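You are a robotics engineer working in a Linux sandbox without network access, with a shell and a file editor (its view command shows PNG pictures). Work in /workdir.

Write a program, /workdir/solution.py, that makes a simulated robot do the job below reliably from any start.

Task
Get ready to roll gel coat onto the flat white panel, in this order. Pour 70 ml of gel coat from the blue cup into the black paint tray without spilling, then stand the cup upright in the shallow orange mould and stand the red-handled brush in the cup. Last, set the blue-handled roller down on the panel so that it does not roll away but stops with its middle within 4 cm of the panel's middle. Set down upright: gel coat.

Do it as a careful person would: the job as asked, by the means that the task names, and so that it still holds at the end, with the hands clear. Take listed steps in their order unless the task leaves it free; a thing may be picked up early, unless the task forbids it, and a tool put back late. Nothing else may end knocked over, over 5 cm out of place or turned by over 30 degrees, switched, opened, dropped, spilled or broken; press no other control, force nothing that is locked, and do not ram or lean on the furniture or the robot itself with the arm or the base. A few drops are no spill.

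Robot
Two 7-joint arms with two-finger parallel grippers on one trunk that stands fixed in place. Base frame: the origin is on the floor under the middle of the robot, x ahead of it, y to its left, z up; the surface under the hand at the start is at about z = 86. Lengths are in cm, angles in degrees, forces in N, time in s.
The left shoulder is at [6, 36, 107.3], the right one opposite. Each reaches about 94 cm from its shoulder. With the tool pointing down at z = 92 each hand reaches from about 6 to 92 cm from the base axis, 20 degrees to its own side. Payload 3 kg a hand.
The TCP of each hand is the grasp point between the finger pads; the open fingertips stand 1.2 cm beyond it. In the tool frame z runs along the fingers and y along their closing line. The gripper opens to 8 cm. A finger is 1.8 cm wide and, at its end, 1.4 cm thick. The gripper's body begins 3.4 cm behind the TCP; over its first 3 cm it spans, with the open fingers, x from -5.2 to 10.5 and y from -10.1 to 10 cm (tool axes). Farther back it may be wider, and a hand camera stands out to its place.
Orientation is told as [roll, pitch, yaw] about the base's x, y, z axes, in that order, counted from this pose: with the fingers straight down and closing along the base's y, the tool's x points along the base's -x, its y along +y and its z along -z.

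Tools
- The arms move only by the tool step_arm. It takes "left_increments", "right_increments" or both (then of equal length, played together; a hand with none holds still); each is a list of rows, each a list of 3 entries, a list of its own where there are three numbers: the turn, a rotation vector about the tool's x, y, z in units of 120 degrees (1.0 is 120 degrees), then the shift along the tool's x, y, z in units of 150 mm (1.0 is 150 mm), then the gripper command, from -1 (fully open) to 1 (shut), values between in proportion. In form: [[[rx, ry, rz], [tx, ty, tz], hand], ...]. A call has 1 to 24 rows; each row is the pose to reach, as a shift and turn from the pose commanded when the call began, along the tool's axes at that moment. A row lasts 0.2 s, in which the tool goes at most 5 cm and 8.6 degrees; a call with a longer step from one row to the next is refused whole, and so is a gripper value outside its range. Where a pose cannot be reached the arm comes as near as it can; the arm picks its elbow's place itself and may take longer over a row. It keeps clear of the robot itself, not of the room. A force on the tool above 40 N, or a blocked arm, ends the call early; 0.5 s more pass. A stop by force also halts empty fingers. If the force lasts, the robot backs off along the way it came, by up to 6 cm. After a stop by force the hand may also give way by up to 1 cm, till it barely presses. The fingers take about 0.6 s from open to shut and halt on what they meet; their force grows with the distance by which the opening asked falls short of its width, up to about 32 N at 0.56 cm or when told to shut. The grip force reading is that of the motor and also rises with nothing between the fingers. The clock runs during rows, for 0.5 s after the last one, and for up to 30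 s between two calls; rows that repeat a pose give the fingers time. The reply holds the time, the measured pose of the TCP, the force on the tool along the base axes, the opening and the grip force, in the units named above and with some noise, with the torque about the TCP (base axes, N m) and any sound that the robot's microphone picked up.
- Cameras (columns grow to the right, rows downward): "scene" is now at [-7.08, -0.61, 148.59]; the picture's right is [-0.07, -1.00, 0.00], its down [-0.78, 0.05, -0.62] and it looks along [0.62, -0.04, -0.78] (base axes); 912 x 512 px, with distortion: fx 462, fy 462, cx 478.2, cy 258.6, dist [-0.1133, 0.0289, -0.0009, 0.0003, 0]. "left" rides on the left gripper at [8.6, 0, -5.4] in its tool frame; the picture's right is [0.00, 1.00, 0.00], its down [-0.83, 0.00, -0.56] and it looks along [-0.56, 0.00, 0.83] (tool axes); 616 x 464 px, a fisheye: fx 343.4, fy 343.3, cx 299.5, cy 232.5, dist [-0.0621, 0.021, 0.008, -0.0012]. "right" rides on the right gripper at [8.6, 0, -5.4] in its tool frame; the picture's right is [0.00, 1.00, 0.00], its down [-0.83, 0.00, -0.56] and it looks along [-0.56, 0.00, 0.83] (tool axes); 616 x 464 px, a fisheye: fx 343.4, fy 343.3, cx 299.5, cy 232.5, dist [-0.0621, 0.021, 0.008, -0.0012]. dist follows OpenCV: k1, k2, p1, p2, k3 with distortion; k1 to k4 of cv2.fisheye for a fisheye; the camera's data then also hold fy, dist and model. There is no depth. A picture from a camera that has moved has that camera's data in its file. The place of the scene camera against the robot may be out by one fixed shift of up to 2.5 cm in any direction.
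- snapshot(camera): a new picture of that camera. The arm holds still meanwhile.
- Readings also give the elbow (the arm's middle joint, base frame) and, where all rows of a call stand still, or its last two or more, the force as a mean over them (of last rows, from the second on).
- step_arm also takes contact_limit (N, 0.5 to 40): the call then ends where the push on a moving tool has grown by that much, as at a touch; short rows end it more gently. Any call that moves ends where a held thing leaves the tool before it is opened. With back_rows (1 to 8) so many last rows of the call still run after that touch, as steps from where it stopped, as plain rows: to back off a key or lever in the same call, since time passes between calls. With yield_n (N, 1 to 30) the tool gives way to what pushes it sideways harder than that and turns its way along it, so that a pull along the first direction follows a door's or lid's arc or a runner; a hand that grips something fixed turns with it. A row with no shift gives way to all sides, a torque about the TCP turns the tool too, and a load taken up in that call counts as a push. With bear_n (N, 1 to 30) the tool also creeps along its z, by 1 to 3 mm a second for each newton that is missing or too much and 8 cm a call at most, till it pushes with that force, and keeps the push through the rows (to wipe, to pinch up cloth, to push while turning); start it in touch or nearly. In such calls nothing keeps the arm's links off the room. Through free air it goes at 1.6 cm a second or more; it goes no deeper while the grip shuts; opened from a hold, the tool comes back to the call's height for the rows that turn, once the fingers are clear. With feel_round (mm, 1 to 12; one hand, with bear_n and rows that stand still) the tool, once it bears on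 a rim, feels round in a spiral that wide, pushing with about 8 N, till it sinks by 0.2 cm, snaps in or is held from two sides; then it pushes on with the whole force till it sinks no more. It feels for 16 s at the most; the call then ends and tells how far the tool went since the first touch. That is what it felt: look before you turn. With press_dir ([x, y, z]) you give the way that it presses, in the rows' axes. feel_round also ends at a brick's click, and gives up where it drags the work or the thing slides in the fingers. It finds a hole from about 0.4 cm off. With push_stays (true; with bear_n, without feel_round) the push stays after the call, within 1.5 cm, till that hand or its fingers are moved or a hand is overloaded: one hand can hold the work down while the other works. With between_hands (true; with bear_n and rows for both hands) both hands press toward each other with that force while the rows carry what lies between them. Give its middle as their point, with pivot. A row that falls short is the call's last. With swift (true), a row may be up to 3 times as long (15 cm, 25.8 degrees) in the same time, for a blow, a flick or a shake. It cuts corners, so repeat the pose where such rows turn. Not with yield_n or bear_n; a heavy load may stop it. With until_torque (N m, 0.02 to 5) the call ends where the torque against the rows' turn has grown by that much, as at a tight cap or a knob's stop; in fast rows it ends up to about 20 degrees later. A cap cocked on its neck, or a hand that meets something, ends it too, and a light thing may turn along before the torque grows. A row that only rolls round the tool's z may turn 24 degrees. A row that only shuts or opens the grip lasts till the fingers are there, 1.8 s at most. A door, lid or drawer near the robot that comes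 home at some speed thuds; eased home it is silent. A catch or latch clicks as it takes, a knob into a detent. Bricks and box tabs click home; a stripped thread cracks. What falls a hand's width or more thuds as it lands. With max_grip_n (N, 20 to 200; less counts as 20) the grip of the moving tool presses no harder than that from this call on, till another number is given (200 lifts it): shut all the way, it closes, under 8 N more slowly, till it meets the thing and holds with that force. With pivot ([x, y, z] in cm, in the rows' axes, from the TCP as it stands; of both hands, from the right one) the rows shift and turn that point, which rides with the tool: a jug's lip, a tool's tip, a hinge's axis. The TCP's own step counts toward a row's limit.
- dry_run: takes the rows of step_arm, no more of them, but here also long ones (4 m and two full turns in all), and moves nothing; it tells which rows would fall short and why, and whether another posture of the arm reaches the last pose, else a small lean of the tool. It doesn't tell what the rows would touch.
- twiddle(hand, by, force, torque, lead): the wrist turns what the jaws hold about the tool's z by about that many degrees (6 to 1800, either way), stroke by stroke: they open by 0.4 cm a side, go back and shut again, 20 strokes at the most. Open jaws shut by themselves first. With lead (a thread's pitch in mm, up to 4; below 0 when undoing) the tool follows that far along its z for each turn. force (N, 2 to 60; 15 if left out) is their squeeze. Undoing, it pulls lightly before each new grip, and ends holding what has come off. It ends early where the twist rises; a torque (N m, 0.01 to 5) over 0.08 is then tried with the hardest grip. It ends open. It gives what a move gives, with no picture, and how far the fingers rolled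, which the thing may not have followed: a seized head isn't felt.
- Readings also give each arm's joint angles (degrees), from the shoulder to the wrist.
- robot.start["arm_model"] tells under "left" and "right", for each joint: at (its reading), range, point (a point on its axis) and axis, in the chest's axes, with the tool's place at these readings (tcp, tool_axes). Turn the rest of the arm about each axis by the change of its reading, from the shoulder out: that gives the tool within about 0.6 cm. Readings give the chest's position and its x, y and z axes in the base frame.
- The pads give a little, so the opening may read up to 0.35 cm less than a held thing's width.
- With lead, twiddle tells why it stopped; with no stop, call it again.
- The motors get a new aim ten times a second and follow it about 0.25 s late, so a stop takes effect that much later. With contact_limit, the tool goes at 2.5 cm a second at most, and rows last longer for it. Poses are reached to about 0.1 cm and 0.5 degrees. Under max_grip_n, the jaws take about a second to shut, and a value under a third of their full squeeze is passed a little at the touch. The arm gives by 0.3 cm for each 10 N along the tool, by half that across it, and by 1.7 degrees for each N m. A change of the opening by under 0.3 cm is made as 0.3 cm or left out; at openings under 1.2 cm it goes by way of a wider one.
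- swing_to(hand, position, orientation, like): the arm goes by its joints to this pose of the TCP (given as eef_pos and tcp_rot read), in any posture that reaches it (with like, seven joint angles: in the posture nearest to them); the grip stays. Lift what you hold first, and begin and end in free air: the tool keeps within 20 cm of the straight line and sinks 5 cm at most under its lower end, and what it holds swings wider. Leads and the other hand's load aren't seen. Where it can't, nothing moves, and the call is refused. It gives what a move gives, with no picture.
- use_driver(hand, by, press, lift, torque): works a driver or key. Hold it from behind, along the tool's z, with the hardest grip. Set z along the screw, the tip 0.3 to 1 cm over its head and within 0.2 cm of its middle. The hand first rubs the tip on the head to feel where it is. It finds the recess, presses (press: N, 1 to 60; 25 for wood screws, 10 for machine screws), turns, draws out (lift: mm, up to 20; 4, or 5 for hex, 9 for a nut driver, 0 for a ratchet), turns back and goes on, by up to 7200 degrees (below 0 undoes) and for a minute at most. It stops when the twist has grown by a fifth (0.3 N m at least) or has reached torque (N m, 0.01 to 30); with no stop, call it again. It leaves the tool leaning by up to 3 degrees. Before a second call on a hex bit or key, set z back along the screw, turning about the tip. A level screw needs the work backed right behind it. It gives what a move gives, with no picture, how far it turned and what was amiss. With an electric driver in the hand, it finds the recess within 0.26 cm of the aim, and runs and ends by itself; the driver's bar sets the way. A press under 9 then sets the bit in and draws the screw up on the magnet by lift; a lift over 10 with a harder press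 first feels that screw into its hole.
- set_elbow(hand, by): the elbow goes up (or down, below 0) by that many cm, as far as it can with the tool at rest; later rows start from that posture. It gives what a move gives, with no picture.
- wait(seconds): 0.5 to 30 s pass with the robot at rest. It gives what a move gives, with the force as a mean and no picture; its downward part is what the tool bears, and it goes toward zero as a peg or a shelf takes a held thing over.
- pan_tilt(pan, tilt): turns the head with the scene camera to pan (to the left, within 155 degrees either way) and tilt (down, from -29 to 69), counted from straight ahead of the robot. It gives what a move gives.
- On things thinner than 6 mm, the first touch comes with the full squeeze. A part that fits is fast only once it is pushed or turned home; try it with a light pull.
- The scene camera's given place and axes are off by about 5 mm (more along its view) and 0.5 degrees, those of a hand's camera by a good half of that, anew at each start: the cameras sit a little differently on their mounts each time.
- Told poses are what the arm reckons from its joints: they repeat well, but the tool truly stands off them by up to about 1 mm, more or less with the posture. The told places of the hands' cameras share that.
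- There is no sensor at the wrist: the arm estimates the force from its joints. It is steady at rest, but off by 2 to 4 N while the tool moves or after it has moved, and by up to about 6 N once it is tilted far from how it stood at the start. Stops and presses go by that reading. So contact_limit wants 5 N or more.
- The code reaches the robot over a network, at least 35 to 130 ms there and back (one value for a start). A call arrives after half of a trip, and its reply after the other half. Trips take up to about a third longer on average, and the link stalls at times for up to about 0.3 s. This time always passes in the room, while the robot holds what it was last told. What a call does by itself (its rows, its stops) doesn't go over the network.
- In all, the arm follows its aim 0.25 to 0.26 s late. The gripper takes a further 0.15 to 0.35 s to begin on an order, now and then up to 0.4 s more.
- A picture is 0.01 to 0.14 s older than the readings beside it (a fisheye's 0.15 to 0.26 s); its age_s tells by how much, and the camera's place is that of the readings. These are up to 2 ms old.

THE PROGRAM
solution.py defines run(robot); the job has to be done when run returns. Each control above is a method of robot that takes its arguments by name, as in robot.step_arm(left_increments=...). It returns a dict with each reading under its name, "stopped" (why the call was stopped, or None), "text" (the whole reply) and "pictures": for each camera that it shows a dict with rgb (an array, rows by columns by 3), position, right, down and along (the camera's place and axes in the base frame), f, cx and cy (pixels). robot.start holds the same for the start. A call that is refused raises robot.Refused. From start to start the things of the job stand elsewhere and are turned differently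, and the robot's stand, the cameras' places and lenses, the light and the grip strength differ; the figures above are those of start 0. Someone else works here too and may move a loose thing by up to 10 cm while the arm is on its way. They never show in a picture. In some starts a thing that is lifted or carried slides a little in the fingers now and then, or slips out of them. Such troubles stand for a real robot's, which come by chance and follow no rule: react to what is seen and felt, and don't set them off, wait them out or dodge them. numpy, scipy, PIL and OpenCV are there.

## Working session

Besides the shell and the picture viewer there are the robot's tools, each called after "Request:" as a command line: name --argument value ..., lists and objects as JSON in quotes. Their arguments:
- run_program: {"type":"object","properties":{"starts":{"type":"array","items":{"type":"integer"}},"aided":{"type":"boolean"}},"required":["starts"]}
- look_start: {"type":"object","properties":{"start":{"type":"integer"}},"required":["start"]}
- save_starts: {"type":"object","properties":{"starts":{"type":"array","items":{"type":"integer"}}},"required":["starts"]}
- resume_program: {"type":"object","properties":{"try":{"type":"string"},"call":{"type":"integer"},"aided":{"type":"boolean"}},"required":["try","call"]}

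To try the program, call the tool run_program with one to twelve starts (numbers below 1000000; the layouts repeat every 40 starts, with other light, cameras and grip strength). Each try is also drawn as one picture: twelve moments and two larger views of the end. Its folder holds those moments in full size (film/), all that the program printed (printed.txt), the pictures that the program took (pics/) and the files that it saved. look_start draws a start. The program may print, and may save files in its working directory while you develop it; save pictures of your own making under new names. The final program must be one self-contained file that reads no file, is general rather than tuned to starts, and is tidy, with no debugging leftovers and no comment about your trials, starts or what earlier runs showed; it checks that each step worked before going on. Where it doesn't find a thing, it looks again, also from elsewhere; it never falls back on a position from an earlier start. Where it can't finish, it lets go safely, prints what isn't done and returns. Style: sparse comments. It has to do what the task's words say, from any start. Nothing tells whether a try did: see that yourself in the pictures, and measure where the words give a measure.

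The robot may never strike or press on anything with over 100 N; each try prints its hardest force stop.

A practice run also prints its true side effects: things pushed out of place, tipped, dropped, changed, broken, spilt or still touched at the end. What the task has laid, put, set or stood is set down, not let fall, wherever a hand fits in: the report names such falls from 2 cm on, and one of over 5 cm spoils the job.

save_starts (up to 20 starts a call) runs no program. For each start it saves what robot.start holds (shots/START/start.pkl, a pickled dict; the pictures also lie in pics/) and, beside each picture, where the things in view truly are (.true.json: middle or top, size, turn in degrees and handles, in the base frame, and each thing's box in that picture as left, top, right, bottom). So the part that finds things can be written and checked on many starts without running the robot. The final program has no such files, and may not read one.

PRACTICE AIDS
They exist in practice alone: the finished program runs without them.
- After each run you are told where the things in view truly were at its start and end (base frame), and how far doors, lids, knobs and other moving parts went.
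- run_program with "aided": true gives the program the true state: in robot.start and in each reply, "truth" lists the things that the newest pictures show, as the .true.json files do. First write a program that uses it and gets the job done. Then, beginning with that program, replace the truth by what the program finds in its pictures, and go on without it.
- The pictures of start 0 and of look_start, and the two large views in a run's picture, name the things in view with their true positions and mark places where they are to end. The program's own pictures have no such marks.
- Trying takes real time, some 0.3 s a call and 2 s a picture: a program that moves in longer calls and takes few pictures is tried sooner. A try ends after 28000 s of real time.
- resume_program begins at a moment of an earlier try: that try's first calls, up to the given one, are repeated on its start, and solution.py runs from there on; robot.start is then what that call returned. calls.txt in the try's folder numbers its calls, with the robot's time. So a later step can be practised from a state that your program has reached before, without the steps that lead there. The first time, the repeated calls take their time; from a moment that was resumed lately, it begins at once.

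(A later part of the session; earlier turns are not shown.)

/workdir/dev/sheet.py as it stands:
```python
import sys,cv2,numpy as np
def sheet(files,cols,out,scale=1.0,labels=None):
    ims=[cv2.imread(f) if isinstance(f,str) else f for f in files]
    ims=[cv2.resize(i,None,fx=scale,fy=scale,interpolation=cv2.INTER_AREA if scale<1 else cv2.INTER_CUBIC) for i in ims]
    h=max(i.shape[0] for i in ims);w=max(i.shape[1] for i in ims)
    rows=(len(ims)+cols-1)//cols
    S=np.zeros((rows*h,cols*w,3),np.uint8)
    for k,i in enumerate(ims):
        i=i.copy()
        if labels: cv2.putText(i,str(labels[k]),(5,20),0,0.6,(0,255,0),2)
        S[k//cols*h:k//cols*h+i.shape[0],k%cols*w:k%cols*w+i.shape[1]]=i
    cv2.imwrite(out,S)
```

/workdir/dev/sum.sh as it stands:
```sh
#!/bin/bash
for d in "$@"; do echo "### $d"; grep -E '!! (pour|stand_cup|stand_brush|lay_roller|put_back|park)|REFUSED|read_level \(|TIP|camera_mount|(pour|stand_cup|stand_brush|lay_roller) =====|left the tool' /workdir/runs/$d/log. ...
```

Request:
run_program --starts '[88,59,122]' --aided true

```text
start 88: the program ran to its end; ended at 496 s after 303 calls; force stops 0; side effects: none; picture: runs/033_start88/film.png
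truly, at the start (base frame, cm): gel coat cup middle [38.1, 15.9, 91.0], turned 77.0 degrees; paint tray middle [41.6, -8.5, 89.2], turned 96.0 degrees; mould top [56.5, 35.0, 86.6], turned -90.0 degrees; laminating brush middle [27.1, 32.8, 86.8], turned 142.0 degrees; resin roller middle [36.7, -39.7, 87.2], turned -24.0 degrees; fibreglass panel middle [67.4, -14.6, 86.6], turned 176.0 degrees; fume fan vanes middle [88.5, -2.1, 112.5], turned to 0.0 degrees (shut 0.0, open 180.0); hatch mould middle [56.5, 35.0, 87.3], turned -90.0 degrees; wax sponge middle [85.0, -21.5, 87.3]; fume fan middle [92.5, -3.1, 105.9], turned -105.0 degrees; fume fan speed dial middle [85.7, -1.3, 90.7], turned to 0.0 degrees (shut 0.0, open 120.0); mixing cup middle [76.5, 34.0, 91.0], turned -90.0 degrees; black cable middle [75.5, -39.9, 86.4]; mixing cup middle [74.5, 44.0, 91.0], turned -90.0 degrees
truly, at the end (base frame, cm): gel coat cup middle [56.4, 35.0, 91.6], turned 62.0 degrees; paint tray middle [41.6, -8.5, 89.2], turned 96.0 degrees; mould top [56.5, 35.0, 86.6], turned -90.0 degrees; laminating brush middle [56.5, 35.3, 98.0], turned 84.0 degrees; resin roller middle [66.9, -12.9, 88.4], turned -60.0 degrees; fibreglass panel middle [67.4, -14.6, 86.6], turned 176.0 degrees; front carton flap middle [37.0, -90.3, 97.9], turned to 214.2 degrees (shut 0.0, open 190.0); left carton flap middle [59.1, -65.0, 99.0], turned to 200.2 degrees (shut 0.0, open 190.0); wiring bag middle [58.3, -82.2, 96.7]; rubber mallet middle [33.0, -79.7, 88.6], turned -94.0 degrees; wiring bag middle [58.3, -82.2, 92.8], turned -89.0 degrees
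truly, parts that move: fume fan vanes turns from 0 (shut) to 180 (open) degrees: 0 at the start, 0 to 0 on the way, 0 at the end; fume fan speed dial turns from 0 (shut) to 120 (open) degrees: 0 at the start, 0 to 0 on the way, 0 at the end; vent cock turns from 0 (shut) to 90 (open) degrees: 0 at the start, 0 to 0 on the way, 0 at the end; left carton flap turns from 0 (shut) to 190 (open) degrees: 200.2 at the start, 200.2 to 200.2 on the way, 200.2 at the end; roller drum turns from 0 (shut) to 360 (open) degrees: 0.9 at the start, -2.5 to 9.1 on the way, 9.1 at the end; front carton flap turns from 0 (shut) to 190 (open) degrees: 214.2 at the start, 214.2 to 214.2 on the way, 214.2 at the end; pump switch turns from 0 (shut) to 90 (open) degrees: 0 at the start, 0 to 0 on the way, 0 at the end; catalyst pump slides from 0 (shut) to 13 (open) mm: -0 at the start, -0 to -0 on the way, -0 at the end
Poured 73 ml.
All done.

start 59: the program ran to its end; ended at 451 s after 264 calls; force stops 0; side effects: none; picture: runs/033_start59/film.png
truly, at the start (base frame, cm): gel coat cup middle [43.1, 8.4, 91.0], turned -42.0 degrees; paint tray middle [38.9, -17.6, 89.2], turned 173.0 degrees; mould top [62.0, 17.6, 86.6], turned 85.0 degrees; laminating brush middle [32.9, 27.0, 86.8], turned -82.0 degrees; resin roller middle [39.0, -51.8, 87.2], turned 82.0 degrees; fibreglass panel middle [69.2, -23.2, 86.6], turned -179.0 degrees; roller drum middle [41.3, -39.7, 87.2], turned to 0.9 degrees (shut 0.0, open 360.0); hatch mould middle [62.0, 17.6, 87.3], turned 85.0 degrees; fume fan vanes middle [93.5, -12.1, 112.5], turned to 0.0 degrees (shut 0.0, open 180.0); black cable middle [80.5, -49.9, 86.4]; mixing cup middle [81.5, 24.0, 91.0],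 turned -90.0 degrees; wax sponge middle [90.0, -31.5, 87.3]
truly, at the end (base frame, cm): gel coat cup middle [62.2, 17.7, 91.6], turned -25.0 degrees; paint tray middle [38.9, -17.6, 89.2], turned 174.0 degrees; mould top [62.0, 17.6, 86.6], turned 85.0 degrees; laminating brush middle [62.2, 17.8, 98.0], turned 89.0 degrees; resin roller middle [68.5, -21.5, 88.4], turned -54.0 degrees; fibreglass panel middle [69.2, -23.2, 86.6], turned -179.0 degrees; left carton flap middle [64.1, -75.0, 99.0], turned to 200.2 degrees (shut 0.0, open 190.0); front carton flap middle [42.0, -100.3, 97.9], turned to 214.2 degrees (shut 0.0, open 190.0)
truly, parts that move: roller drum turns from 0 (shut) to 360 (open) degrees: 0.9 at the start, -0.3 to 7.7 on the way, 7.7 at the end; fume fan vanes turns from 0 (shut) to 180 (open) degrees: 0 at the start, 0 to 0 on the way, 0 at the end; vent cock turns from 0 (shut) to 90 (open) degrees: 0 at the start, 0 to 0 on the way, 0 at the end; left carton flap turns from 0 (shut) to 190 (open) degrees: 200.2 at the start, 200.2 to 200.2 on the way, 200.2 at the end; front carton flap turns from 0 (shut) to 190 (open) degrees: 214.2 at the start, 214.2 to 214.2 on the way, 214.2 at the end; pump switch turns from 0 (shut) to 90 (open) degrees: 0 at the start, 0 to 0 on the way, 0 at the end; catalyst pump slides from 0 (shut) to 13 (open) mm: -0 at the start, -0 to -0 on the way, -0 at the end; resin scale tare button slides from 0 (shut) to 2 (open) mm: -0 at the start, -0 to -0 on the way, -0 at the end
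Poured 70 ml.
All done.

start 122: the program ran to its end; ended at 535 s after 317 calls; force stops 0; side effects: none; picture: runs/033_start122/film.png
truly, at the start (base frame, cm): gel coat cup middle [32.7, 20.8, 91.0], turned 79.0 degrees; paint tray middle [43.1, -5.5, 89.2], turned -1.0 degrees; mould top [64.5, 27.4, 86.6], turned 177.0 degrees; laminating brush middle [38.2, 36.1, 86.8], turned -133.0 degrees; resin roller middle [53.1, -49.8, 87.2], turned -106.0 degrees; fibreglass panel middle [75.1, -14.8, 86.6], turned 168.0 degrees; hatch mould middle [64.5, 27.4, 87.3], turned 177.0 degrees
truly, at the end (base frame, cm): gel coat cup middle [64.5, 27.5, 91.6], turned 30.0 degrees; paint tray middle [43.1, -5.5, 89.2], turned -1.0 degrees; mould top [64.5, 27.4, 86.6], turned 177.0 degrees; laminating brush middle [64.5, 27.4, 98.0], turned -84.0 degrees; resin roller middle [73.3, -15.6, 88.4], turned 43.0 degrees; fibreglass panel middle [75.1, -14.8, 86.6], turned 168.0 degrees; front carton flap middle [47.0, -95.3, 97.9], turned to 214.2 degrees (shut 0.0, open 190.0)
truly, parts that move: vice jaw slides from 0 (shut) to 80 (open) mm: 0 at the start, 0 to 0 on the way, 0 at the end; vice screw bar turns from 0 (shut) to 200 (open) degrees: 0 at the start, 0 to 0 on the way, 0 at the end; left carton flap turns from 0 (shut) to 190 (open) degrees: 200.2 at the start, 200.2 to 200.2 on the way, 200.2 at the end; roller drum turns from 0 (shut) to 360 (open) degrees: 0.9 at the start, 0.9 to 36.7 on the way, 36.7 at the end; front carton flap turns from 0 (shut) to 190 (open) degrees: 214.2 at the start, 214.2 to 214.2 on the way, 214.2 at the end; vent cock turns from 0 (shut) to 90 (open) degrees: 0 at the start, 0 to 0 on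 the way, 0 at the end; catalyst pump slides from 0 (shut) to 13 (open) mm: -0 at the start, -0 to -0 on the way, -0 at the end; resin scale tare button slides from 0 (shut) to 2 (open) mm: -0 at the start, -0 to -0 on the way, -0 at the end
Poured 70 ml.
All done.
```

```bash
cd /workdir; cat dev/brief.sh dev/gs.sh; dev/brief.sh 033; dev/gs.sh 033
```

```text
#!/bin/bash
cd /workdir; dev/sum.sh $(cd runs; ls -d $1*) | grep -vE "camera_mount|=====|REFUSED swing|step_arm" | tr -s ' ' | sed -E 's/read_level/RL/; s/tip TIP \([^)]*\)/T/; s/, False//; s/stopped in row.*/slip/' | awk '/^###/{printf "\n%s ",$2; next} {sub(/^\[[^]]*\]/,""); printf "%s;",$0}'; echo
#!/bin/bash
for d in /workdir/runs/$1*; do echo -n "${d##*/} "; grep -E "gauge ml|tip TIP" $d/log.txt | awk '/TIP/{printf "| "; next}{for(i=1;i<=NF;i++) {if($i=="ml") {a=$(i+1); s=$(i+4)}; if($i=="tilt") t=$(i+1)}; if(t<20) printf "%s:%s ",a,s; else printf "(%s) ",a}'; echo; done

033_start122  RL (135.2) ; T 69.16 ; RL (76.3) ; T 71.38 ; RL (67.4) ; T 71.92 ; RL (65.2) ; !! lay_roller Trouble the roller slipped out;
033_start59  RL (134.1) ; T 69.38 ; RL (72.9) ; T 71.19 ; RL (66.2) ; T 71.72 ; RL (64.4) ;
033_start88  RL (134.8) ; T 69.23 ; RL (77.3) ; T 71.72 ; RL (61.8) ;
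033_start122 129.0:88 135.9:136 129.2:64 134.6:136 (135.0) | 76.4:144 74.5:134 75.3:123 76.3:151 (67.4) | 67.7:133 64.9:102 67.2:136 (60.2) | 65.9:121 64.6:129 64.6:123 
033_start59 135.0:144 134.1:133 134.2:144 (136.9) | 73.2:158 72.7:170 (75.5) | 66.2:132 66.3:153 (68.4) | 64.1:123 64.7:144 65.1:130 
033_start88 133.9:134 134.9:146 135.5:119 137.3:143 134.1:143 133.5:138 134.1:138 134.5:139 (136.0) | 74.0:151 77.3:166 77.4:163 (75.3) | 61.8:166 64.6:166 64.8:154 60.4:137 60.8:159 60.2:133 62.0:159 61.3:151 
```

```bash
cd /workdir; cat parts/p5_cup.py; cat dev/show3.py; for r in 033_start122 033_start59 033_start88; do grep -n "gauge ml" runs/$r/log.txt | head -2; done
```

```text
class Edges:
    """The steepest step of an image within reach pixels of each point of a ring."""

    def __init__(self, picture, image, ring, reach, wanted=True):
        self.picture, uv = picture, picture.project(ring)
        self.normals = unit((np.roll(uv, -1, 0) - np.roll(uv, 1, 0))[:, ::-1] * [1, -1])
        self.normals *= np.sign(((uv - uv.mean(0)) * self.normals).sum())
        at = (uv[:, None] + self.normals[:, None] * np.arange(-reach - 3, reach + 3.1, 0.25)[:, None]).astype(np.float32)
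        profiles = gaussian_filter1d(cv2.remap(image, at, None, cv2.INTER_LINEAR), 2.5, axis=0, mode='wrap')
        step = -gaussian_filter1d(profiles, 4.5, axis=1, order=1)[:, 12:-12]
        if image.ndim == 3:
            change = unit(gaussian_filter1d((profiles[:, :10] - profiles[:, -10:]).mean(1), 2, axis=0, mode='wrap') + 1e-9)
            step = (step * change[:, None]).sum(-1) / (np.linalg.norm(profiles.mean(1), axis=1, keepdims=True) + 1e-3)
        self.strength = step.max(1).clip(0) * wanted * cv2.remap(picture.clear, at, None, cv2.INTER_NEAREST).min(1)
        near = abs(np.arange(step.shape[1]) - step.argmax(1)[:, None]) < 6
        w = (step - 0.7 * step.max(1, keepdims=True)).clip(0) * near + 1e-12
        self.places = (at[:, 12:-12] * w[..., None]).sum(1) / w.sum(1)[:, None]

    def misfit(self, ring):
        return ((self.picture.project(ring) - self.places) * self.normals).sum(1) * (self.strength > 0)

    def support(self, ring, within=0.8):
        return self.strength * (abs(self.misfit(ring)) < within)


RIM, LIP, BORE, TAPER, DEEP = 3.52, 0.1, 3.385, 0.072, 9.75


def spokes(axis):
    first = unit(np.cross([0.3, 0.9, 0.1], axis))
    return heading(np.arange(0, 360, 2.0))[:, :2] @ [first, np.cross(axis, first)]


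def volume(axis, drop):
    """What the cup holds when the level is that far below the middle of its rim."""
    depth = (np.arange(2000) + 0.5) * DEEP / 2000
    r = BORE - TAPER * depth
    t = np.clip((drop - depth * axis[2]) / max(np.hypot(axis[0], axis[1]), 1e-3) / r, -1, 1)
    return (r * r * (np.arccos(t) - t * np.sqrt(1 - t * t))).mean() * DEEP


def brim_tilt(amount):
    """The tilt at which that amount just reaches the cup's lip."""
    tilts = np.arange(100.0, 0, -1)
    held = [volume(turn([0, 1, 0], t) @ UP, BORE * np.sin(np.radians(t))) for t in tilts]
    return np.interp(amount, held, tilts)


class Gauge:
    """The rim, axis and contents of the cup in the hand, fitted to one picture from a guess of rim and axis."""

    def __init__(self, picture, rim, axis):
        self.picture, self.guess = picture, axis
        self.bluish = picture.rgb[..., 2] - picture.rgb[..., 0]
        # Colour differences in linear light are free of the white glint on the meniscus.
        self.colour = (picture.rgb / 255) ** 2.2 @ np.float32([[-1, -1], [0, 1.5], [1, 0]])
        x = np.r_[rim, 0, 0, 0]
        for reach in (30, 16, 8, 3):
            rim = Edges(picture, self.bluish, self.rim_points(x), reach)
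            x = robust_fit(lambda y: (rim.misfit(self.rim_points(y)), 0.5 * y[3:]), x, reach / 4)
        tries = [np.r_[x[:5], drop] for drop in np.arange(1.5, 9, 0.25)]
        tries.sort(key=lambda y: -np.sqrt(self.pool_edges(y, 5).strength).sum())
        _, x, on_rim, self.support = max((self.refined(y) for y in tries[:4]), key=lambda fit: fit[0])
        self.rim, self.axis = x[:3], self.axis_of(x)
        self.amount = volume(self.axis, x[5])
        self.found = on_rim > 90
        self.sure = self.found and self.support > 75

    def axis_of(self, x):
        return unit(self.guess + np.radians(x[3:5]) @ spokes(self.guess)[[0, 45]])

    def rim_points(self, x):
        axis = self.axis_of(x)
        ring = x[:3] - LIP * axis + RIM * spokes(axis)
        return ring + LIP * unit(np.cross(np.cross(axis, spokes(axis)), self.picture.p - ring))

    def pool_points(self, x):
        axis = self.axis_of(x)
        top, down = x[:3] + BORE * spokes(axis), -axis - TAPER * spokes(axis)
        return top + down * (x[2] - x[5] - top[:, 2:]) / down[:, 2:]

    def pool_edges(self, x, reach):
        points, axis, lens = self.pool_points(x), self.axis_of(x), self.picture.p
        mouth = lens + (points - lens) * ((x[:3] - lens) @ axis / ((points - lens) @ axis))[:, None]
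        return Edges(self.picture, self.colour, points, reach, np.linalg.norm(mouth - x[:3], axis=1) < BORE - 0.05)

    def refined(self, x):
        for reach in (10, 6, 4, 3, 3):
            rim, pool = Edges(self.picture, self.bluish, self.rim_points(x), 3), self.pool_edges(x, reach)
            x = robust_fit(lambda y: (np.r_[rim.misfit(self.rim_points(y)), pool.misfit(self.pool_points(y))],
                                      0.1 * y[3:5]), x, reach / 5, 4)
        on_rim, on_pool = rim.support(self.rim_points(x)), pool.support(self.pool_points(x))
        return np.sqrt(on_pool).sum(), x, np.count_nonzero(on_rim), np.count_nonzero(on_pool)


def held_brush(picture, middle, axes):
    """The middle and axes of the brush in the hand from a guess of them, or None."""
    shoulder = spaced(placed(BRUSH_HANDLE[BRUSH_HANDLE[:, 0] > -4], np.zeros(4), 0.05), 160)
    ferrule = spaced(placed(mirrored((1.47, 2.57), (5.17, 2.57)), np.zeros(4), 0.1), 160)
    ferrule[abs(ferrule[:, 1]) < 2.5] += [0, 0, 0.6]
    neck = np.array([-3.8, 0, 0])

    def pose(x):
        R = axes @ Rot.from_euler('YZ', x[3:], degrees=True).as_matrix()
        return middle + axes @ (neck + x[:3]) - R @ neck, R

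    def ring(points, x):
        return pose(x)[0] + points @ pose(x)[1].T

    x, flanks = np.zeros(5), shoulder[:, 0] > -2.7
    for reach in (40, 20, 10, 6, 4, 3):
        found = [(shoulder, Edges(picture, picture.maps['red'] if reach > 8 else picture.rgb, ring(shoulder, x), reach, flanks))]
        if reach < 8:
            found.append((ferrule, Edges(picture, picture.rgb, ring(ferrule, x), reach)))
        x = robust_fit(lambda y: (np.concatenate([e.misfit(ring(points, y)) for points, e in found]), y * [1, 3, 15, 0.1, 0.5]),
                       x, reach / 4, 4)
    return pose(x) if np.count_nonzero(found[0][1].support(ring(shoulder, x), 2)) > 0.5 * flanks.sum() else None
import sys,pickle,cv2,glob; sys.path.insert(0,'/workdir/dev')
from sheet import *
def f_of(D,n): return sorted(glob.glob(f'/workdir/runs/{D}/{int(n):02d}_*.pkl'))[0]
def pic(D,n): return list(pickle.load(open(f_of(D,n),'rb'))['pictures'].values())[0]['rgb'][:,:,::-1]
if __name__=='__main__':
    cols,scale=int(sys.argv[1]),float(sys.argv[2]); ims=[];labs=[]
    for a in sys.argv[3:]:
        D,ns=a.split(':')
        for n in ns.split(','): ims.append(pic(D,n)); labs.append(D[4:]+' '+f_of(D,n).split('/')[-1][:-4])
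    sheet(ims,cols,'/workdir/dev/a.png',scale,labs)
72:[  70.8 #54] gauge ml 129.0 sure True 88 axis [ 0.01 -0.01  1.  ] tilt 0.7 guess 0.4 slid True rim [ 32.56  20.85 106.26] {'centre': [32.6, 20.8, 101.0], 'yaw': 79.0, 'tilt': 0} (0.5s)
81:[  85.6 #63] gauge ml 135.9 sure True 136 axis [-0.    0.01  1.  ] tilt 0.4 guess 0.1 slid False rim [ 53.21  -6.93 104.33] {'centre': [53.2, -7.1, 99.1], 'yaw': 6.0, 'tilt': 1} (0.5s)
71:[  70.2 #53] gauge ml 135.0 sure True 144 axis [-0.01 -0.01  1.  ] tilt 0.9 guess 0.6 slid True rim [ 43.14   8.28 106.26] {'centre': [43.1, 8.3, 101.1], 'yaw': -42.0, 'tilt': 1} (0.5s)
80:[  81.9 #62] gauge ml 134.1 sure True 133 axis [-0. -0.  1.] tilt 0.2 guess 0.2 slid False rim [ 35.67 -20.34 104.28] {'centre': [35.6, -20.3, 99.1], 'yaw': -64.0, 'tilt': 0} (0.5s)
72:[  70.9 #54] gauge ml 133.9 sure True 134 axis [ 0.02 -0.01  1.  ] tilt 1.3 guess 0.6 slid True rim [ 38.34  16.01 106.42] {'centre': [38.2, 16.0, 101.1], 'yaw': 76.0, 'tilt': 1} (0.5s)
82:[  86.6 #64] gauge ml 134.9 sure True 146 axis [-0. -0.  1.] tilt 0.1 guess 0.2 slid False rim [ 39.97   0.06 104.25] {'centre': [39.9, 0.1, 98.9], 'yaw': 3.0, 'tilt': 0} (0.5s)
```

```bash
cd /workdir; cat parts/p0_geo.py parts/p1_chain.py parts/p3_cam.py parts/p4_find.py
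```

```text
"""Pour gel coat, stand the cup in the mould and the brush in the cup, lay the roller on the panel."""
import copy
import itertools
from collections import namedtuple
from contextlib import suppress

import cv2
import numpy as np
from scipy.ndimage import gaussian_filter1d
from scipy.spatial.transform import Rotation as Rot

UP = np.array([0.0, 0.0, 1.0])
BENCH = 86.0


class Trouble(Exception):
    pass


class Lost(Trouble):
    pass


class Short(Trouble):
    pass


def unit(v):
    return v / np.linalg.norm(v, axis=-1, keepdims=True)


def wrap(deg, period=360.0):
    return (deg + period / 2) % period - period / 2


def heading(deg):
    a = np.radians(deg)
    return np.stack([np.cos(a), np.sin(a), 0 * a], -1)


def bearing(v):
    return np.degrees(np.arctan2(v[..., 1], v[..., 0]))


def turn(axis, deg):
    return Rot.from_rotvec(deg * unit(np.asarray(axis, float)), degrees=True).as_matrix()


FLIP = np.diag([1.0, -1.0, -1.0])


def tool(az, lean, roll=0.0):
    """Tool axes with the camera's side toward az and the fingers leaning that way by lean."""
    return Rot.from_euler('ZYX', [az, -lean, roll], degrees=True).as_matrix() @ FLIP


def tool_angles(R):
    return Rot.from_matrix(R @ FLIP).as_euler('ZYX', degrees=True) * [1, -1, 1]


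def between(Ra, Rb):
    return np.degrees(Rot.from_matrix(Ra.T @ Rb).magnitude())


class Chain:
    """Kinematics of one arm, for many postures at once."""

    def __init__(self, start, side):
        model = start['arm_model'][side]
        chest, origin = np.array(start['chest axes'], float).T, np.array(start['chest position'], float)
        self.q0 = np.array(model['at'], float)
        self.lo, self.hi = np.array(model['range'], float).T
        self.points = np.array(model['point']) @ chest.T + origin
        self.axes = unit(np.array(model['axis']) @ chest.T)
        self.tcp = chest @ model['tcp'] + origin
        self.tool = chest @ np.array(model['tool_axes']).T
        self.shoulder = self.points[0]
        self.sense = -np.sign(self.axes[6] @ self.tool[:, 2])

    def forward(self, q):
        R, t = np.tile(np.eye(3), (len(q), 1, 1)), np.zeros((len(q), 3))
        points, axes = np.zeros((2, len(q), 7, 3))
        for i in range(7):
            points[:, i], axes[:, i] = R @ self.points[i] + t, R @ self.axes[i]
            R = R @ Rot.from_rotvec(np.outer(q[:, i] - self.q0[i], self.axes[i]), degrees=True).as_matrix()
            t = points[:, i] - R @ self.points[i]
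        return R @ self.tcp + t, R @ self.tool, points, axes

    def seed(self, p, R):
        rho = bearing(p - self.shoulder)
        az = np.array([tool_angles(r)[0] for r in R])
        q = np.tile([0.0, 25, 0, 100, 0, 50, 0], (len(p), 1))
        q[:, 0] = rho * self.axes[0, 2]
        q[:, 6] = wrap(self.sense * (az - rho - 180) + 45) - 45
        return q

    def solve(self, q, p, R, rounds):
        """Postures near q that reach the poses, elbow up and off the limits; also how far they miss."""
        for k in range(rounds + 1):
            tcp, axes_now, points, axes = self.forward(q)
            error = np.c_[(p - tcp) / 40, Rot.from_matrix(R @ axes_now.transpose(0, 2, 1)).as_rotvec()]
            if k == rounds:
                return q, 40 * np.linalg.norm(error, axis=1)
            J = np.concatenate([np.cross(axes, tcp[:, None] - points) / 40, axes], 2).transpose(0, 2, 1)
            inverse = J.transpose(0, 2, 1) @ np.linalg.inv(J @ J.transpose(0, 2, 1) + 1e-3 * np.eye(6))
            ease = np.clip(self.lo + 25 - q, 0, None) - np.clip(q - self.hi + 25, 0, None) - 0.15 * q * [0, 0, 1, 0, 0, 0, 0]
            ease *= k < rounds - 2
            step = ease + (inverse @ (np.degrees(error) - (J @ ease[..., None])[..., 0])[..., None])[..., 0]
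            q = np.clip(q + step / np.maximum(1, abs(step).max(1, keepdims=True) / 20), self.lo, self.hi)

    def posture(self, p, R):
        return self.solve(self.seed(p[None], R[None]), p[None], R[None], 25)[0][0]

    def margin(self, q):
        return np.minimum(q - self.lo, self.hi - q).min(1)


def blur(image, sigma):
    return cv2.GaussianBlur(image, (0, 0), sigma)


def ramp(x, zero, one):
    return np.clip((x - zero) / (one - zero), 0, 1)


class Picture:
    def __init__(self, data):
        self.rgb = np.asarray(data['rgb'], np.float32)
        self.p = np.array(data['position'], float)
        u, _, vt = np.linalg.svd(np.array([data['right'], data['down'], data['along']], float).T)
        self.R = u @ vt
        self.f = np.array([data['f'], data.get('fy', data['f'])], float)
        self.c = np.array([data['cx'], data['cy']], float)
        self.k = np.array(data['dist'], float)
        self.fisheye = data['model'] == 'fisheye'
        self.clear = np.ones(self.rgb.shape[:2], np.float32)
        if self.fisheye:
            v, u = np.indices(self.clear.shape)
            self.clear[(v > 448 - 0.00062 * (u - 300) ** 2) | (np.hypot(u - self.c[0], v - self.c[1]) > 335)] = 0
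        logs = np.log(blur(self.rgb, 0.6) + 5)
        chroma = logs[..., [0, 2]] - logs[..., 1:2]
        a, b = np.moveaxis(chroma - np.median(chroma[(abs(chroma) < 0.3).all(-1) & (self.clear > 0)], axis=0), -1, 0)
        light = logs.mean(-1)
        self.maps = {'light': light, 'dark': -2 * np.exp(np.minimum(light - np.percentile(light, 70), 0)),
                     'white': (logs.min(-1) - np.hypot(a, b)) / 0.5,
                     'blue': ramp(b - a, 0.15, 0.6), 'cool': 1.5 * ramp(b - a, -1.1, -0.05) + ramp(b - a, 0.15, 0.6) / 2,
                     'red': ramp(a + np.minimum(b, 0) * 1.2, 0.04, 0.22),
                     'brown': ramp(np.minimum(-b, 3 * a), 0.06, 0.2), 'orange': ramp(np.minimum(-b, 1.6 * a), 0.35, 0.6)}

    def remounted(self, mount):
        other = copy.copy(self)
        other.p, other.R = self.p + self.R @ mount[:3], self.R @ Rot.from_rotvec(mount[3:], degrees=True).as_matrix()
        return other

    def project(self, points):
        q, k = (points - self.p) @ self.R, self.k
        if self.fisheye:
            r = np.hypot(q[..., 0], q[..., 1]) + 1e-9
            t = np.minimum(np.arctan2(r, q[..., 2]), 1.5)
            uv = q[..., :2] * (t * np.polyval(np.r_[k[::-1], 1], t * t) / r)[..., None]
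        else:
            x, y = np.moveaxis(np.clip(q[..., :2] / np.maximum(q[..., 2:], 1e-3), -1.6, 1.6), -1, 0)
            r2 = x * x + y * y
            g = 1 + r2 * (k[0] + r2 * (k[1] + r2 * k[4]))
            uv = np.stack([x * g + 2 * k[2] * x * y + k[3] * (r2 + 2 * x * x),
                           y * g + 2 * k[3] * x * y + k[2] * (r2 + 2 * y * y)], -1)
        return uv * self.f + self.c

    def on_plane(self, uv, z):
        K = np.array([[self.f[0], 0, self.c[0]], [0, self.f[1], self.c[1]], [0, 0, 1]])
        undistort = cv2.fisheye.undistortPoints if self.fisheye else cv2.undistortPoints
        n = undistort(np.asarray(uv, float).reshape(-1, 1, 2), K, self.k).reshape(-1, 2)
        d = np.c_[n, np.ones(len(n))] @ self.R.T
        return self.p + d * ((z - self.p[2]) / d[:, 2:])

    def without(self, points, margin):
        """The picture with the part that these points span left out of account."""
        other, hull = copy.copy(self), cv2.convexHull(self.project(points).round().astype(np.int32))
        other.clear = cv2.polylines(cv2.fillConvexPoly(self.clear.copy(), hull, 0), [hull], True, 0, 2 * margin)
        return other

    def sample(self, name, points, res=0.0):
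        """A map's values at an array of points, smoothed to that spacing, and which of them are in view."""
        uv = self.project(points).astype(np.float32)
        pixels = res * self.f[0] / np.linalg.norm(points.mean((0, 1)) - self.p)
        source = blur(self.maps[name], 0.4 * pixels) if pixels > 1.5 else self.maps[name]
        return (cv2.remap(source, uv, None, cv2.INTER_LINEAR, borderMode=cv2.BORDER_REPLICATE),
                cv2.remap(self.clear, uv, None, cv2.INTER_NEAREST))

    def plan(self, name, centre, half, res, level, yaw=0.0):
        """A map less its local mean, as seen from above on the level plane through centre, and what is in view."""
        u, v = np.meshgrid(*(np.arange(-round(h / res), round(h / res) + 1) * res for h in np.broadcast_to(half, 2)))
        image, seen = self.sample(name, centre + u[..., None] * heading(yaw) + v[..., None] * heading(yaw + 90), res)
        return (image - blur(image * seen, level / res) / (blur(seen, level / res) + 1e-4)) * seen, seen


def robust_fit(residual, x, scale, rounds=6):
    """Gauss-Newton with Cauchy weights; residual(x) gives the measured misfits and the priors' misfits."""
    for _ in range(rounds):
        misfit, prior = residual(x)
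        r = np.r_[misfit, prior]
        J = np.stack([(np.concatenate(residual(x + 1e-4 * d)) - r) / 1e-4 for d in np.eye(len(x))], 1)
        w = np.r_[1 / (1 + (misfit / scale) ** 2), np.ones(len(prior))]
        x = x - np.linalg.solve(J.T @ (J * w[:, None]) + 1e-9 * np.eye(len(x)), J.T @ (w * r))
    return x


def bench_matches(a, b, centre, half=30.0, res=0.1, size=16, reach=18):
    """Pixels of two pictures that show the same grain of the bench top."""
    (A, seen_a), (B, seen_b) = (picture.plan('light', centre, half, res, 0.6) for picture in (a, b))
    A, B, m = blur(A, 1.2), blur(B, 1.2), size + reach
    seen = cv2.erode(seen_a * seen_b, np.ones((2 * size + 9,) * 2, np.uint8))
    pairs = []
    for i, j in itertools.product(range(m, len(A) - m, 15), repeat=2):
        if seen[i, j]:
            s = cv2.matchTemplate(B[i - m:i + m + 1, j - m:j + m + 1], A[i - size:i + size + 1, j - size:j + size + 1],
                                  cv2.TM_CCOEFF_NORMED)
            v, u = np.unravel_index(s.argmax(), s.shape)
            if s[v, u] > 0.75 and 0 < min(u, v) and max(u, v) < 2 * reach:
                top = s[v - 1:v + 2, u - 1:u + 2]
                slope = np.array([top[1, 2] - top[1, 0], top[2, 1] - top[0, 1]]) / 2
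                cross = (top[0, 0] + top[2, 2] - top[0, 2] - top[2, 0]) / 4
                bend = np.array([[top[1] @ [1, -2, 1], cross], [cross, top[:, 1] @ [1, -2, 1]]])
                if np.linalg.eigvalsh(bend).max() < -0.015:
                    pairs.append([[j, i], np.array([j + u, i + v]) - reach - np.linalg.solve(bend, slope)])
    spots = centre + np.pad(np.reshape(pairs, (-1, 2, 2)) * res - half, ((0, 0), (0, 0), (0, 1)))
    return a.project(spots[:, 0]), b.project(spots[:, 1])


def camera_mount(pictures, centre):
    """The shift and turn of a hand's camera that make the bench top agree in its pictures, or None."""
    links = [(a, b, *bench_matches(a, b, centre)) for a, b in itertools.combinations(pictures, 2)]
    links = [link for link in links if len(link[2]) > 8]

    def residual(mount):
        return np.concatenate([(a.remounted(mount).on_plane(u, BENCH) - b.remounted(mount).on_plane(v, BENCH))[:, :2].ravel()
                               for a, b, u, v in links]), 0.2 * mount

    if len(links) < 2:
        return None
    mount = np.zeros(6)
    for scale in (0.5, 0.15, 0.04):
        mount = robust_fit(residual, mount, scale)
    return mount if (abs(residual(mount)[0]) < 0.08).sum() > 80 and abs(mount).max() < 1.5 else None


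def mirrored(*stations):
    """An outline from its half widths along the thing's x."""
    side = np.array(stations, float)
    return np.r_[side * [1, -1], side[::-1]]


def oblong(length, width):
    return mirrored((-length, width), (length, width))


BRUSH_HANDLE = mirrored((-11.1, 0.1), (-10.8, 0.8), (-10, 1.3), (-8.5, 1.5), (-7, 1.45), (-5, 1.2), (-3.5, 1.07),
                        (-2.8, 1.12), (-2, 1.3), (-1, 1.72), (0, 2.08), (0.8, 2.27), (1.47, 2.37))
ROLLER_HANDLE = mirrored((-5.7, 0.6), (-5.2, 1.15), (5.2, 1.15), (5.7, 0.6))
TRAY_RIM = mirrored((-16.7, 11.7), (-16.1, 13.1), (-14.7, 13.7), (14.7, 13.7), (16.1, 13.1), (16.7, 11.7))
CUP_RIM = 3.62 * heading(np.arange(0, 360, 10.0))[:, :2]
# An outline at a height in one of a picture's maps; foot scales it where the sides show too, radius rounds its edge.
Look = namedtuple('Look', 'kind height outline foot radius', defaults=(0, 0))
LOOKS = {'cup': [Look('blue', 9.9, CUP_RIM, foot=0.77)],
         'cup in mould': [Look('cool', 9.9, CUP_RIM, foot=0.77)],
         'tray': [Look('dark', 6.4, TRAY_RIM, foot=0.89)],
         'mould': [Look('brown', 2.6, oblong(13.8, 10.8)), Look('orange', 2.6, oblong(11.3, 8.3))],
         'panel': [Look('white', 1.2, oblong(7.5, 10))],
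         'brush': [Look('red', 0.9, BRUSH_HANDLE, radius=0.8), Look('dark', 0.9, mirrored((5.4, 2.5), (11.0, 2.55)), radius=0.7)],
         'roller': [Look('blue', 1.2, ROLLER_HANDLE, radius=1.15)]}
PERIOD = {'cup': 1, 'cup in mould': 1, 'brush': 360, 'tray': 180, 'mould': 180, 'panel': 180, 'roller': 180}


def placed(outline, pose, height):
    return pose[:3] + np.c_[outline, np.full(len(outline), height)] @ turn(UP, pose[3]).T


def spaced(ring, count):
    ring = np.r_[ring, ring[:1]]
    run = np.r_[0, np.linalg.norm(np.diff(ring, axis=0), axis=1).cumsum()]
    return np.stack([np.interp(np.arange(count) * run[-1] / count, run, column) for column in ring.T], 1)


def stencil(outline, yaw, res, band):
    """Weights that are positive just inside an outline and negative just outside."""
    n = int((np.linalg.norm(outline, axis=1).max() + 2 * band) / res)
    mask = np.zeros((2 * n + 1, 2 * n + 1), np.uint8)
    corners = (outline @ turn(UP, yaw)[:2, :2].T / res + n) * 16
    cv2.fillPoly(mask, [corners.round().astype(np.int32)], 255, cv2.LINE_AA, 4)
    weights = mask - blur(mask.astype(np.float32), band / res)
    return (weights - weights.mean()) / weights.clip(0).sum()


def candidates(picture, name, centre, half, count, yaw):
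    """Poses (x, y, foot, yaw) round the centre at which the picture is most like the thing."""
    res, band, step = (0.4, 1.1, 10.0) if name not in ('tray', 'mould', 'panel') else (0.6, 1.2, 5.0)
    yaws, scores = np.arange(0, PERIOD[name], step), 0
    if yaw is not None and PERIOD[name] > 1:
        yaws = yaw + np.arange(-40, 41, step)
    for rank, look in enumerate(LOOKS[name]):
        stencils = [stencil(look.outline * [1, 1 + look.radius / 5], yaw, res, band) for yaw in yaws]
        extent = (np.round(np.divide(half, res)) + len(stencils[0]) // 2) * res
        image = picture.plan(look.kind, centre + look.height * UP, extent, res, 3.0)[0].clip(-0.4, 0.4)
        scores = scores + np.array([cv2.matchTemplate(image, s, cv2.TM_CCORR) for s in stencils]) / (1 + 2 * rank)
    dy, dx = res * (np.indices(scores.shape[1:]).T - np.array(scores.shape[1:]) // 2).T
    poses = []
    for _ in range(count):
        k, v, u = np.unravel_index(scores.argmax(), scores.shape)
        poses.append(np.r_[centre + [dx[v, u], dy[v, u], 0], yaws[k]])
        scores[(abs(wrap(yaws - yaws[k], PERIOD[name])) < 45)[:, None, None] & (np.hypot(dx - dx[v, u], dy - dy[v, u]) < 6)] = -9
    return poses


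def silhouette(picture, look, pose, count=100):
    """Evenly spaced points on an outline as this camera sees it, with their outward normals."""
    ring = placed(look.outline, pose, look.height)
    if look.foot:
        low = picture.p + (placed(look.foot * look.outline, pose, 0) - picture.p) * (1 - look.height / (picture.p[2] - pose[2]))
        both = np.r_[ring, low]
        ring = both[cv2.convexHull(both[:, :2].astype(np.float32), returnPoints=False)[:, 0]]
    points = spaced(ring, count)
    normals, rays = unit(np.cross(np.roll(points, -1, 0) - np.roll(points, 1, 0), UP)), points - picture.p
    slant = (normals * rays).sum(1, keepdims=True) / rays[:, 2:]
    return points + look.radius * (np.hypot(1, slant) - 1) * normals, normals


def fit_outline(picture, name, pose):
    """The pose moved onto the picture's edges, and the share of the outline that they bear out."""
    pose = pose.copy()
    grain = max(0.1, 1.2 * np.linalg.norm(pose[:3] - picture.p) / picture.f[0])
    for reach in (1.0, 0.8, 0.5, 0.4, 0.3):
        reach = reach * (1 if name in ('brush', 'roller') else 1.8) + grain
        offsets = np.arange(-reach - 3 * grain, reach + 3 * grain, grain / 4)
        rows, misfit, weight, visible = [], [], [], []
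        for rank, look in enumerate(LOOKS[name]):
            points, normals = silhouette(picture, look, pose, 100 // (1 + 2 * rank))
            values, seen = picture.sample(look.kind, points[:, None] + offsets[:, None] * normals[:, None])
            step = -12 * gaussian_filter1d(gaussian_filter1d(values, 0.7, axis=0, mode='wrap'), 4, order=1)[:, 12:-12]
            rows += [np.c_[normals[:, :2], np.radians(np.cross(points - pose[:3], normals)[:, 2]) * (PERIOD[name] > 1)]]
            misfit += [offsets[12:-12][step.argmax(1)]]
            weight += [ramp(step.max(1), 0.1, 0.35) * seen.min(1)]
            visible += [seen.min(1)]
        J, misfit, weight, visible = map(np.concatenate, (rows, misfit, weight, visible))
        x = np.zeros(3)
        for _ in range(4):
            w = weight / (1 + ((misfit - J @ x) / (reach / 2.5)) ** 2)
            x = np.linalg.solve(J.T @ (J * w[:, None]) + np.diag([0.5, 0.5, 0.005]), J.T @ (w * misfit))
        pose[[0, 1, 3]] += x
    return (weight * (abs(misfit - J @ x) < 0.2 + 1.5 * grain)).sum() / max(visible.sum(), 0.6 * len(visible)), pose


def search(picture, name, centre, half, count, yaw=None):
    """Likely poses of a thing, turned about as yaw says if that is given, with their support and best first."""
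    fits = [fit_outline(picture, name, pose) for pose in candidates(picture, name, centre, half, count, yaw)]
    return sorted(fits, key=lambda fit: -fit[0])


def ribs(picture, pose):
    """How ribbed the tray is on the side of its +x."""
    image, seen = picture.plan('light', pose[:3] + 8.5 * heading(pose[3]) + 3.5 * UP, (4, 7), 0.1, 0.5, pose[3])
    return np.median(abs(np.diff(blur(image, 1), axis=1))[seen[:, 1:] > 0]) if seen.mean() > 0.3 else np.nan


def wire(picture, pose):
    """How clearly a thin rod runs on from the roller's handle on the side of its +x."""
    image, seen = picture.plan('light', pose[:3] + 8.8 * heading(pose[3]) + 1.2 * UP, (2.4, 1.2), 0.05, 0.25, pose[3])
    return np.median(image, axis=1)[14:-14].std() if seen.mean() > 0.7 else np.nan


def brush_in_cup(picture, cup):
    """Whether red rises out of the cup while the cup itself still stands."""
    across = unit(np.cross(UP, cup[:3] - picture.p))
    spots = cup[:3] + np.arange(-7, 7, 0.2)[:, None] * across + np.arange(3, 19, 0.2)[:, None, None] * UP
    red, seen = picture.sample('red', spots[45:])
    blue, _ = picture.sample('blue', spots[:30, 20:-20])
    return (red * seen).mean() > 0.07 and blue.mean() > 0.15
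```

```bash
cd /workdir; for d in runs/0{1,2,3}*; do if [ -f $d/log.txt ]; then v=$(grep -m1 "read_level" $d/log.txt | grep -oE "\(.*" | head -1); [ -n "$v" ] && echo -n "${d##*/}:$v  "; fi; done | sed -E 's/np.float64//g; s/, (False|True)//g'; echo; python dev/show3.py 3 0.7 033_start122:$(ls runs/033_start122/*.pkl | sed -n 9p | xargs basename | cut -d_ -f1) 2>&1 | tail -1; ls runs/033_start122/*.pkl | xargs -n1 basename | tr '\n' ' '
```

```text
014_start4:(row 1: the arm would meet the other arm; short by 1.1 cm and 0.0 degrees; another posture of the arm reaches the last pose)  
01_.pkl 02_calibrate-view.pkl 03_calibrate-view.pkl 04_calibrate-view.pkl 05_locate-view.pkl 06_locate-view.pkl 07_locate-view.pkl 08_take_cup-pick.pkl 09_take_cup-pick.pkl 10_take_cup-pick.pkl 11_take_cup-gauge.pkl 12_pour-over_tray.pkl 13_read_level-gauge.pkl 14_read_level-gauge.pkl 15_read_level-gauge.pkl 16_tip-gauge.pkl 17_read_level-gauge.pkl 18_read_level-gauge.pkl 19_read_level-gauge.pkl 20_read_level-gauge.pkl 21_tip-gauge.pkl 22_read_level-gauge.pkl 23_read_level-gauge.pkl 24_read_level-gauge.pkl 25_tip-gauge.pkl 26_read_level-gauge.pkl 27_read_level-gauge.pkl 28_stand_cup-gauge.pkl 29_stand_cup.pkl 30_stand_cup.pkl 31_stand_cup.pkl 32_locate-view.pkl 33_locate-view.pkl 34_stand_brush-cup_from_head.pkl 35_pick_handle-pick.pkl 36_pick_handle-pick.pkl 37_stand_brush.pkl 38_stand_brush-cup_from_head.pkl 39_stand_brush.pkl 40_stand_brush-cup_from_head.pkl 41_stand_brush.pkl 42_stand_brush.pkl 43_calibrate-view.pkl 44_calibrate-view.pkl 45_calibrate-view.pkl 46_locate-view.pkl 47_locate-view.pkl 48_pick_handle-pick.pkl 49_pick_handle-pick.pkl 50_locate-view.pkl 51_lay_roller-view.pkl 52_locate-view.pkl 53_pick_handle-pick.pkl 54_pick_handle-pick.pkl 55_lay_roller.pkl 56_locate-view.pkl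 
```

```bash
cd /workdir; for d in runs/0{1,2,3}*; do if [ -f $d/log.txt ]; then v=$(grep -E "gauge ml" $d/log.txt | head -3 | sed -E 's/.*gauge ml ([0-9.]+).*/\1/' | tr '\n' ' '); [ -n "$v" ] && echo "${d##*/}: $v"; fi; done | column -c 200; python dev/show3.py 3 0.8 033_start122:11,13,27 033_start59:11,13 033_start88:13
```

```text
bash: column: command not found
```

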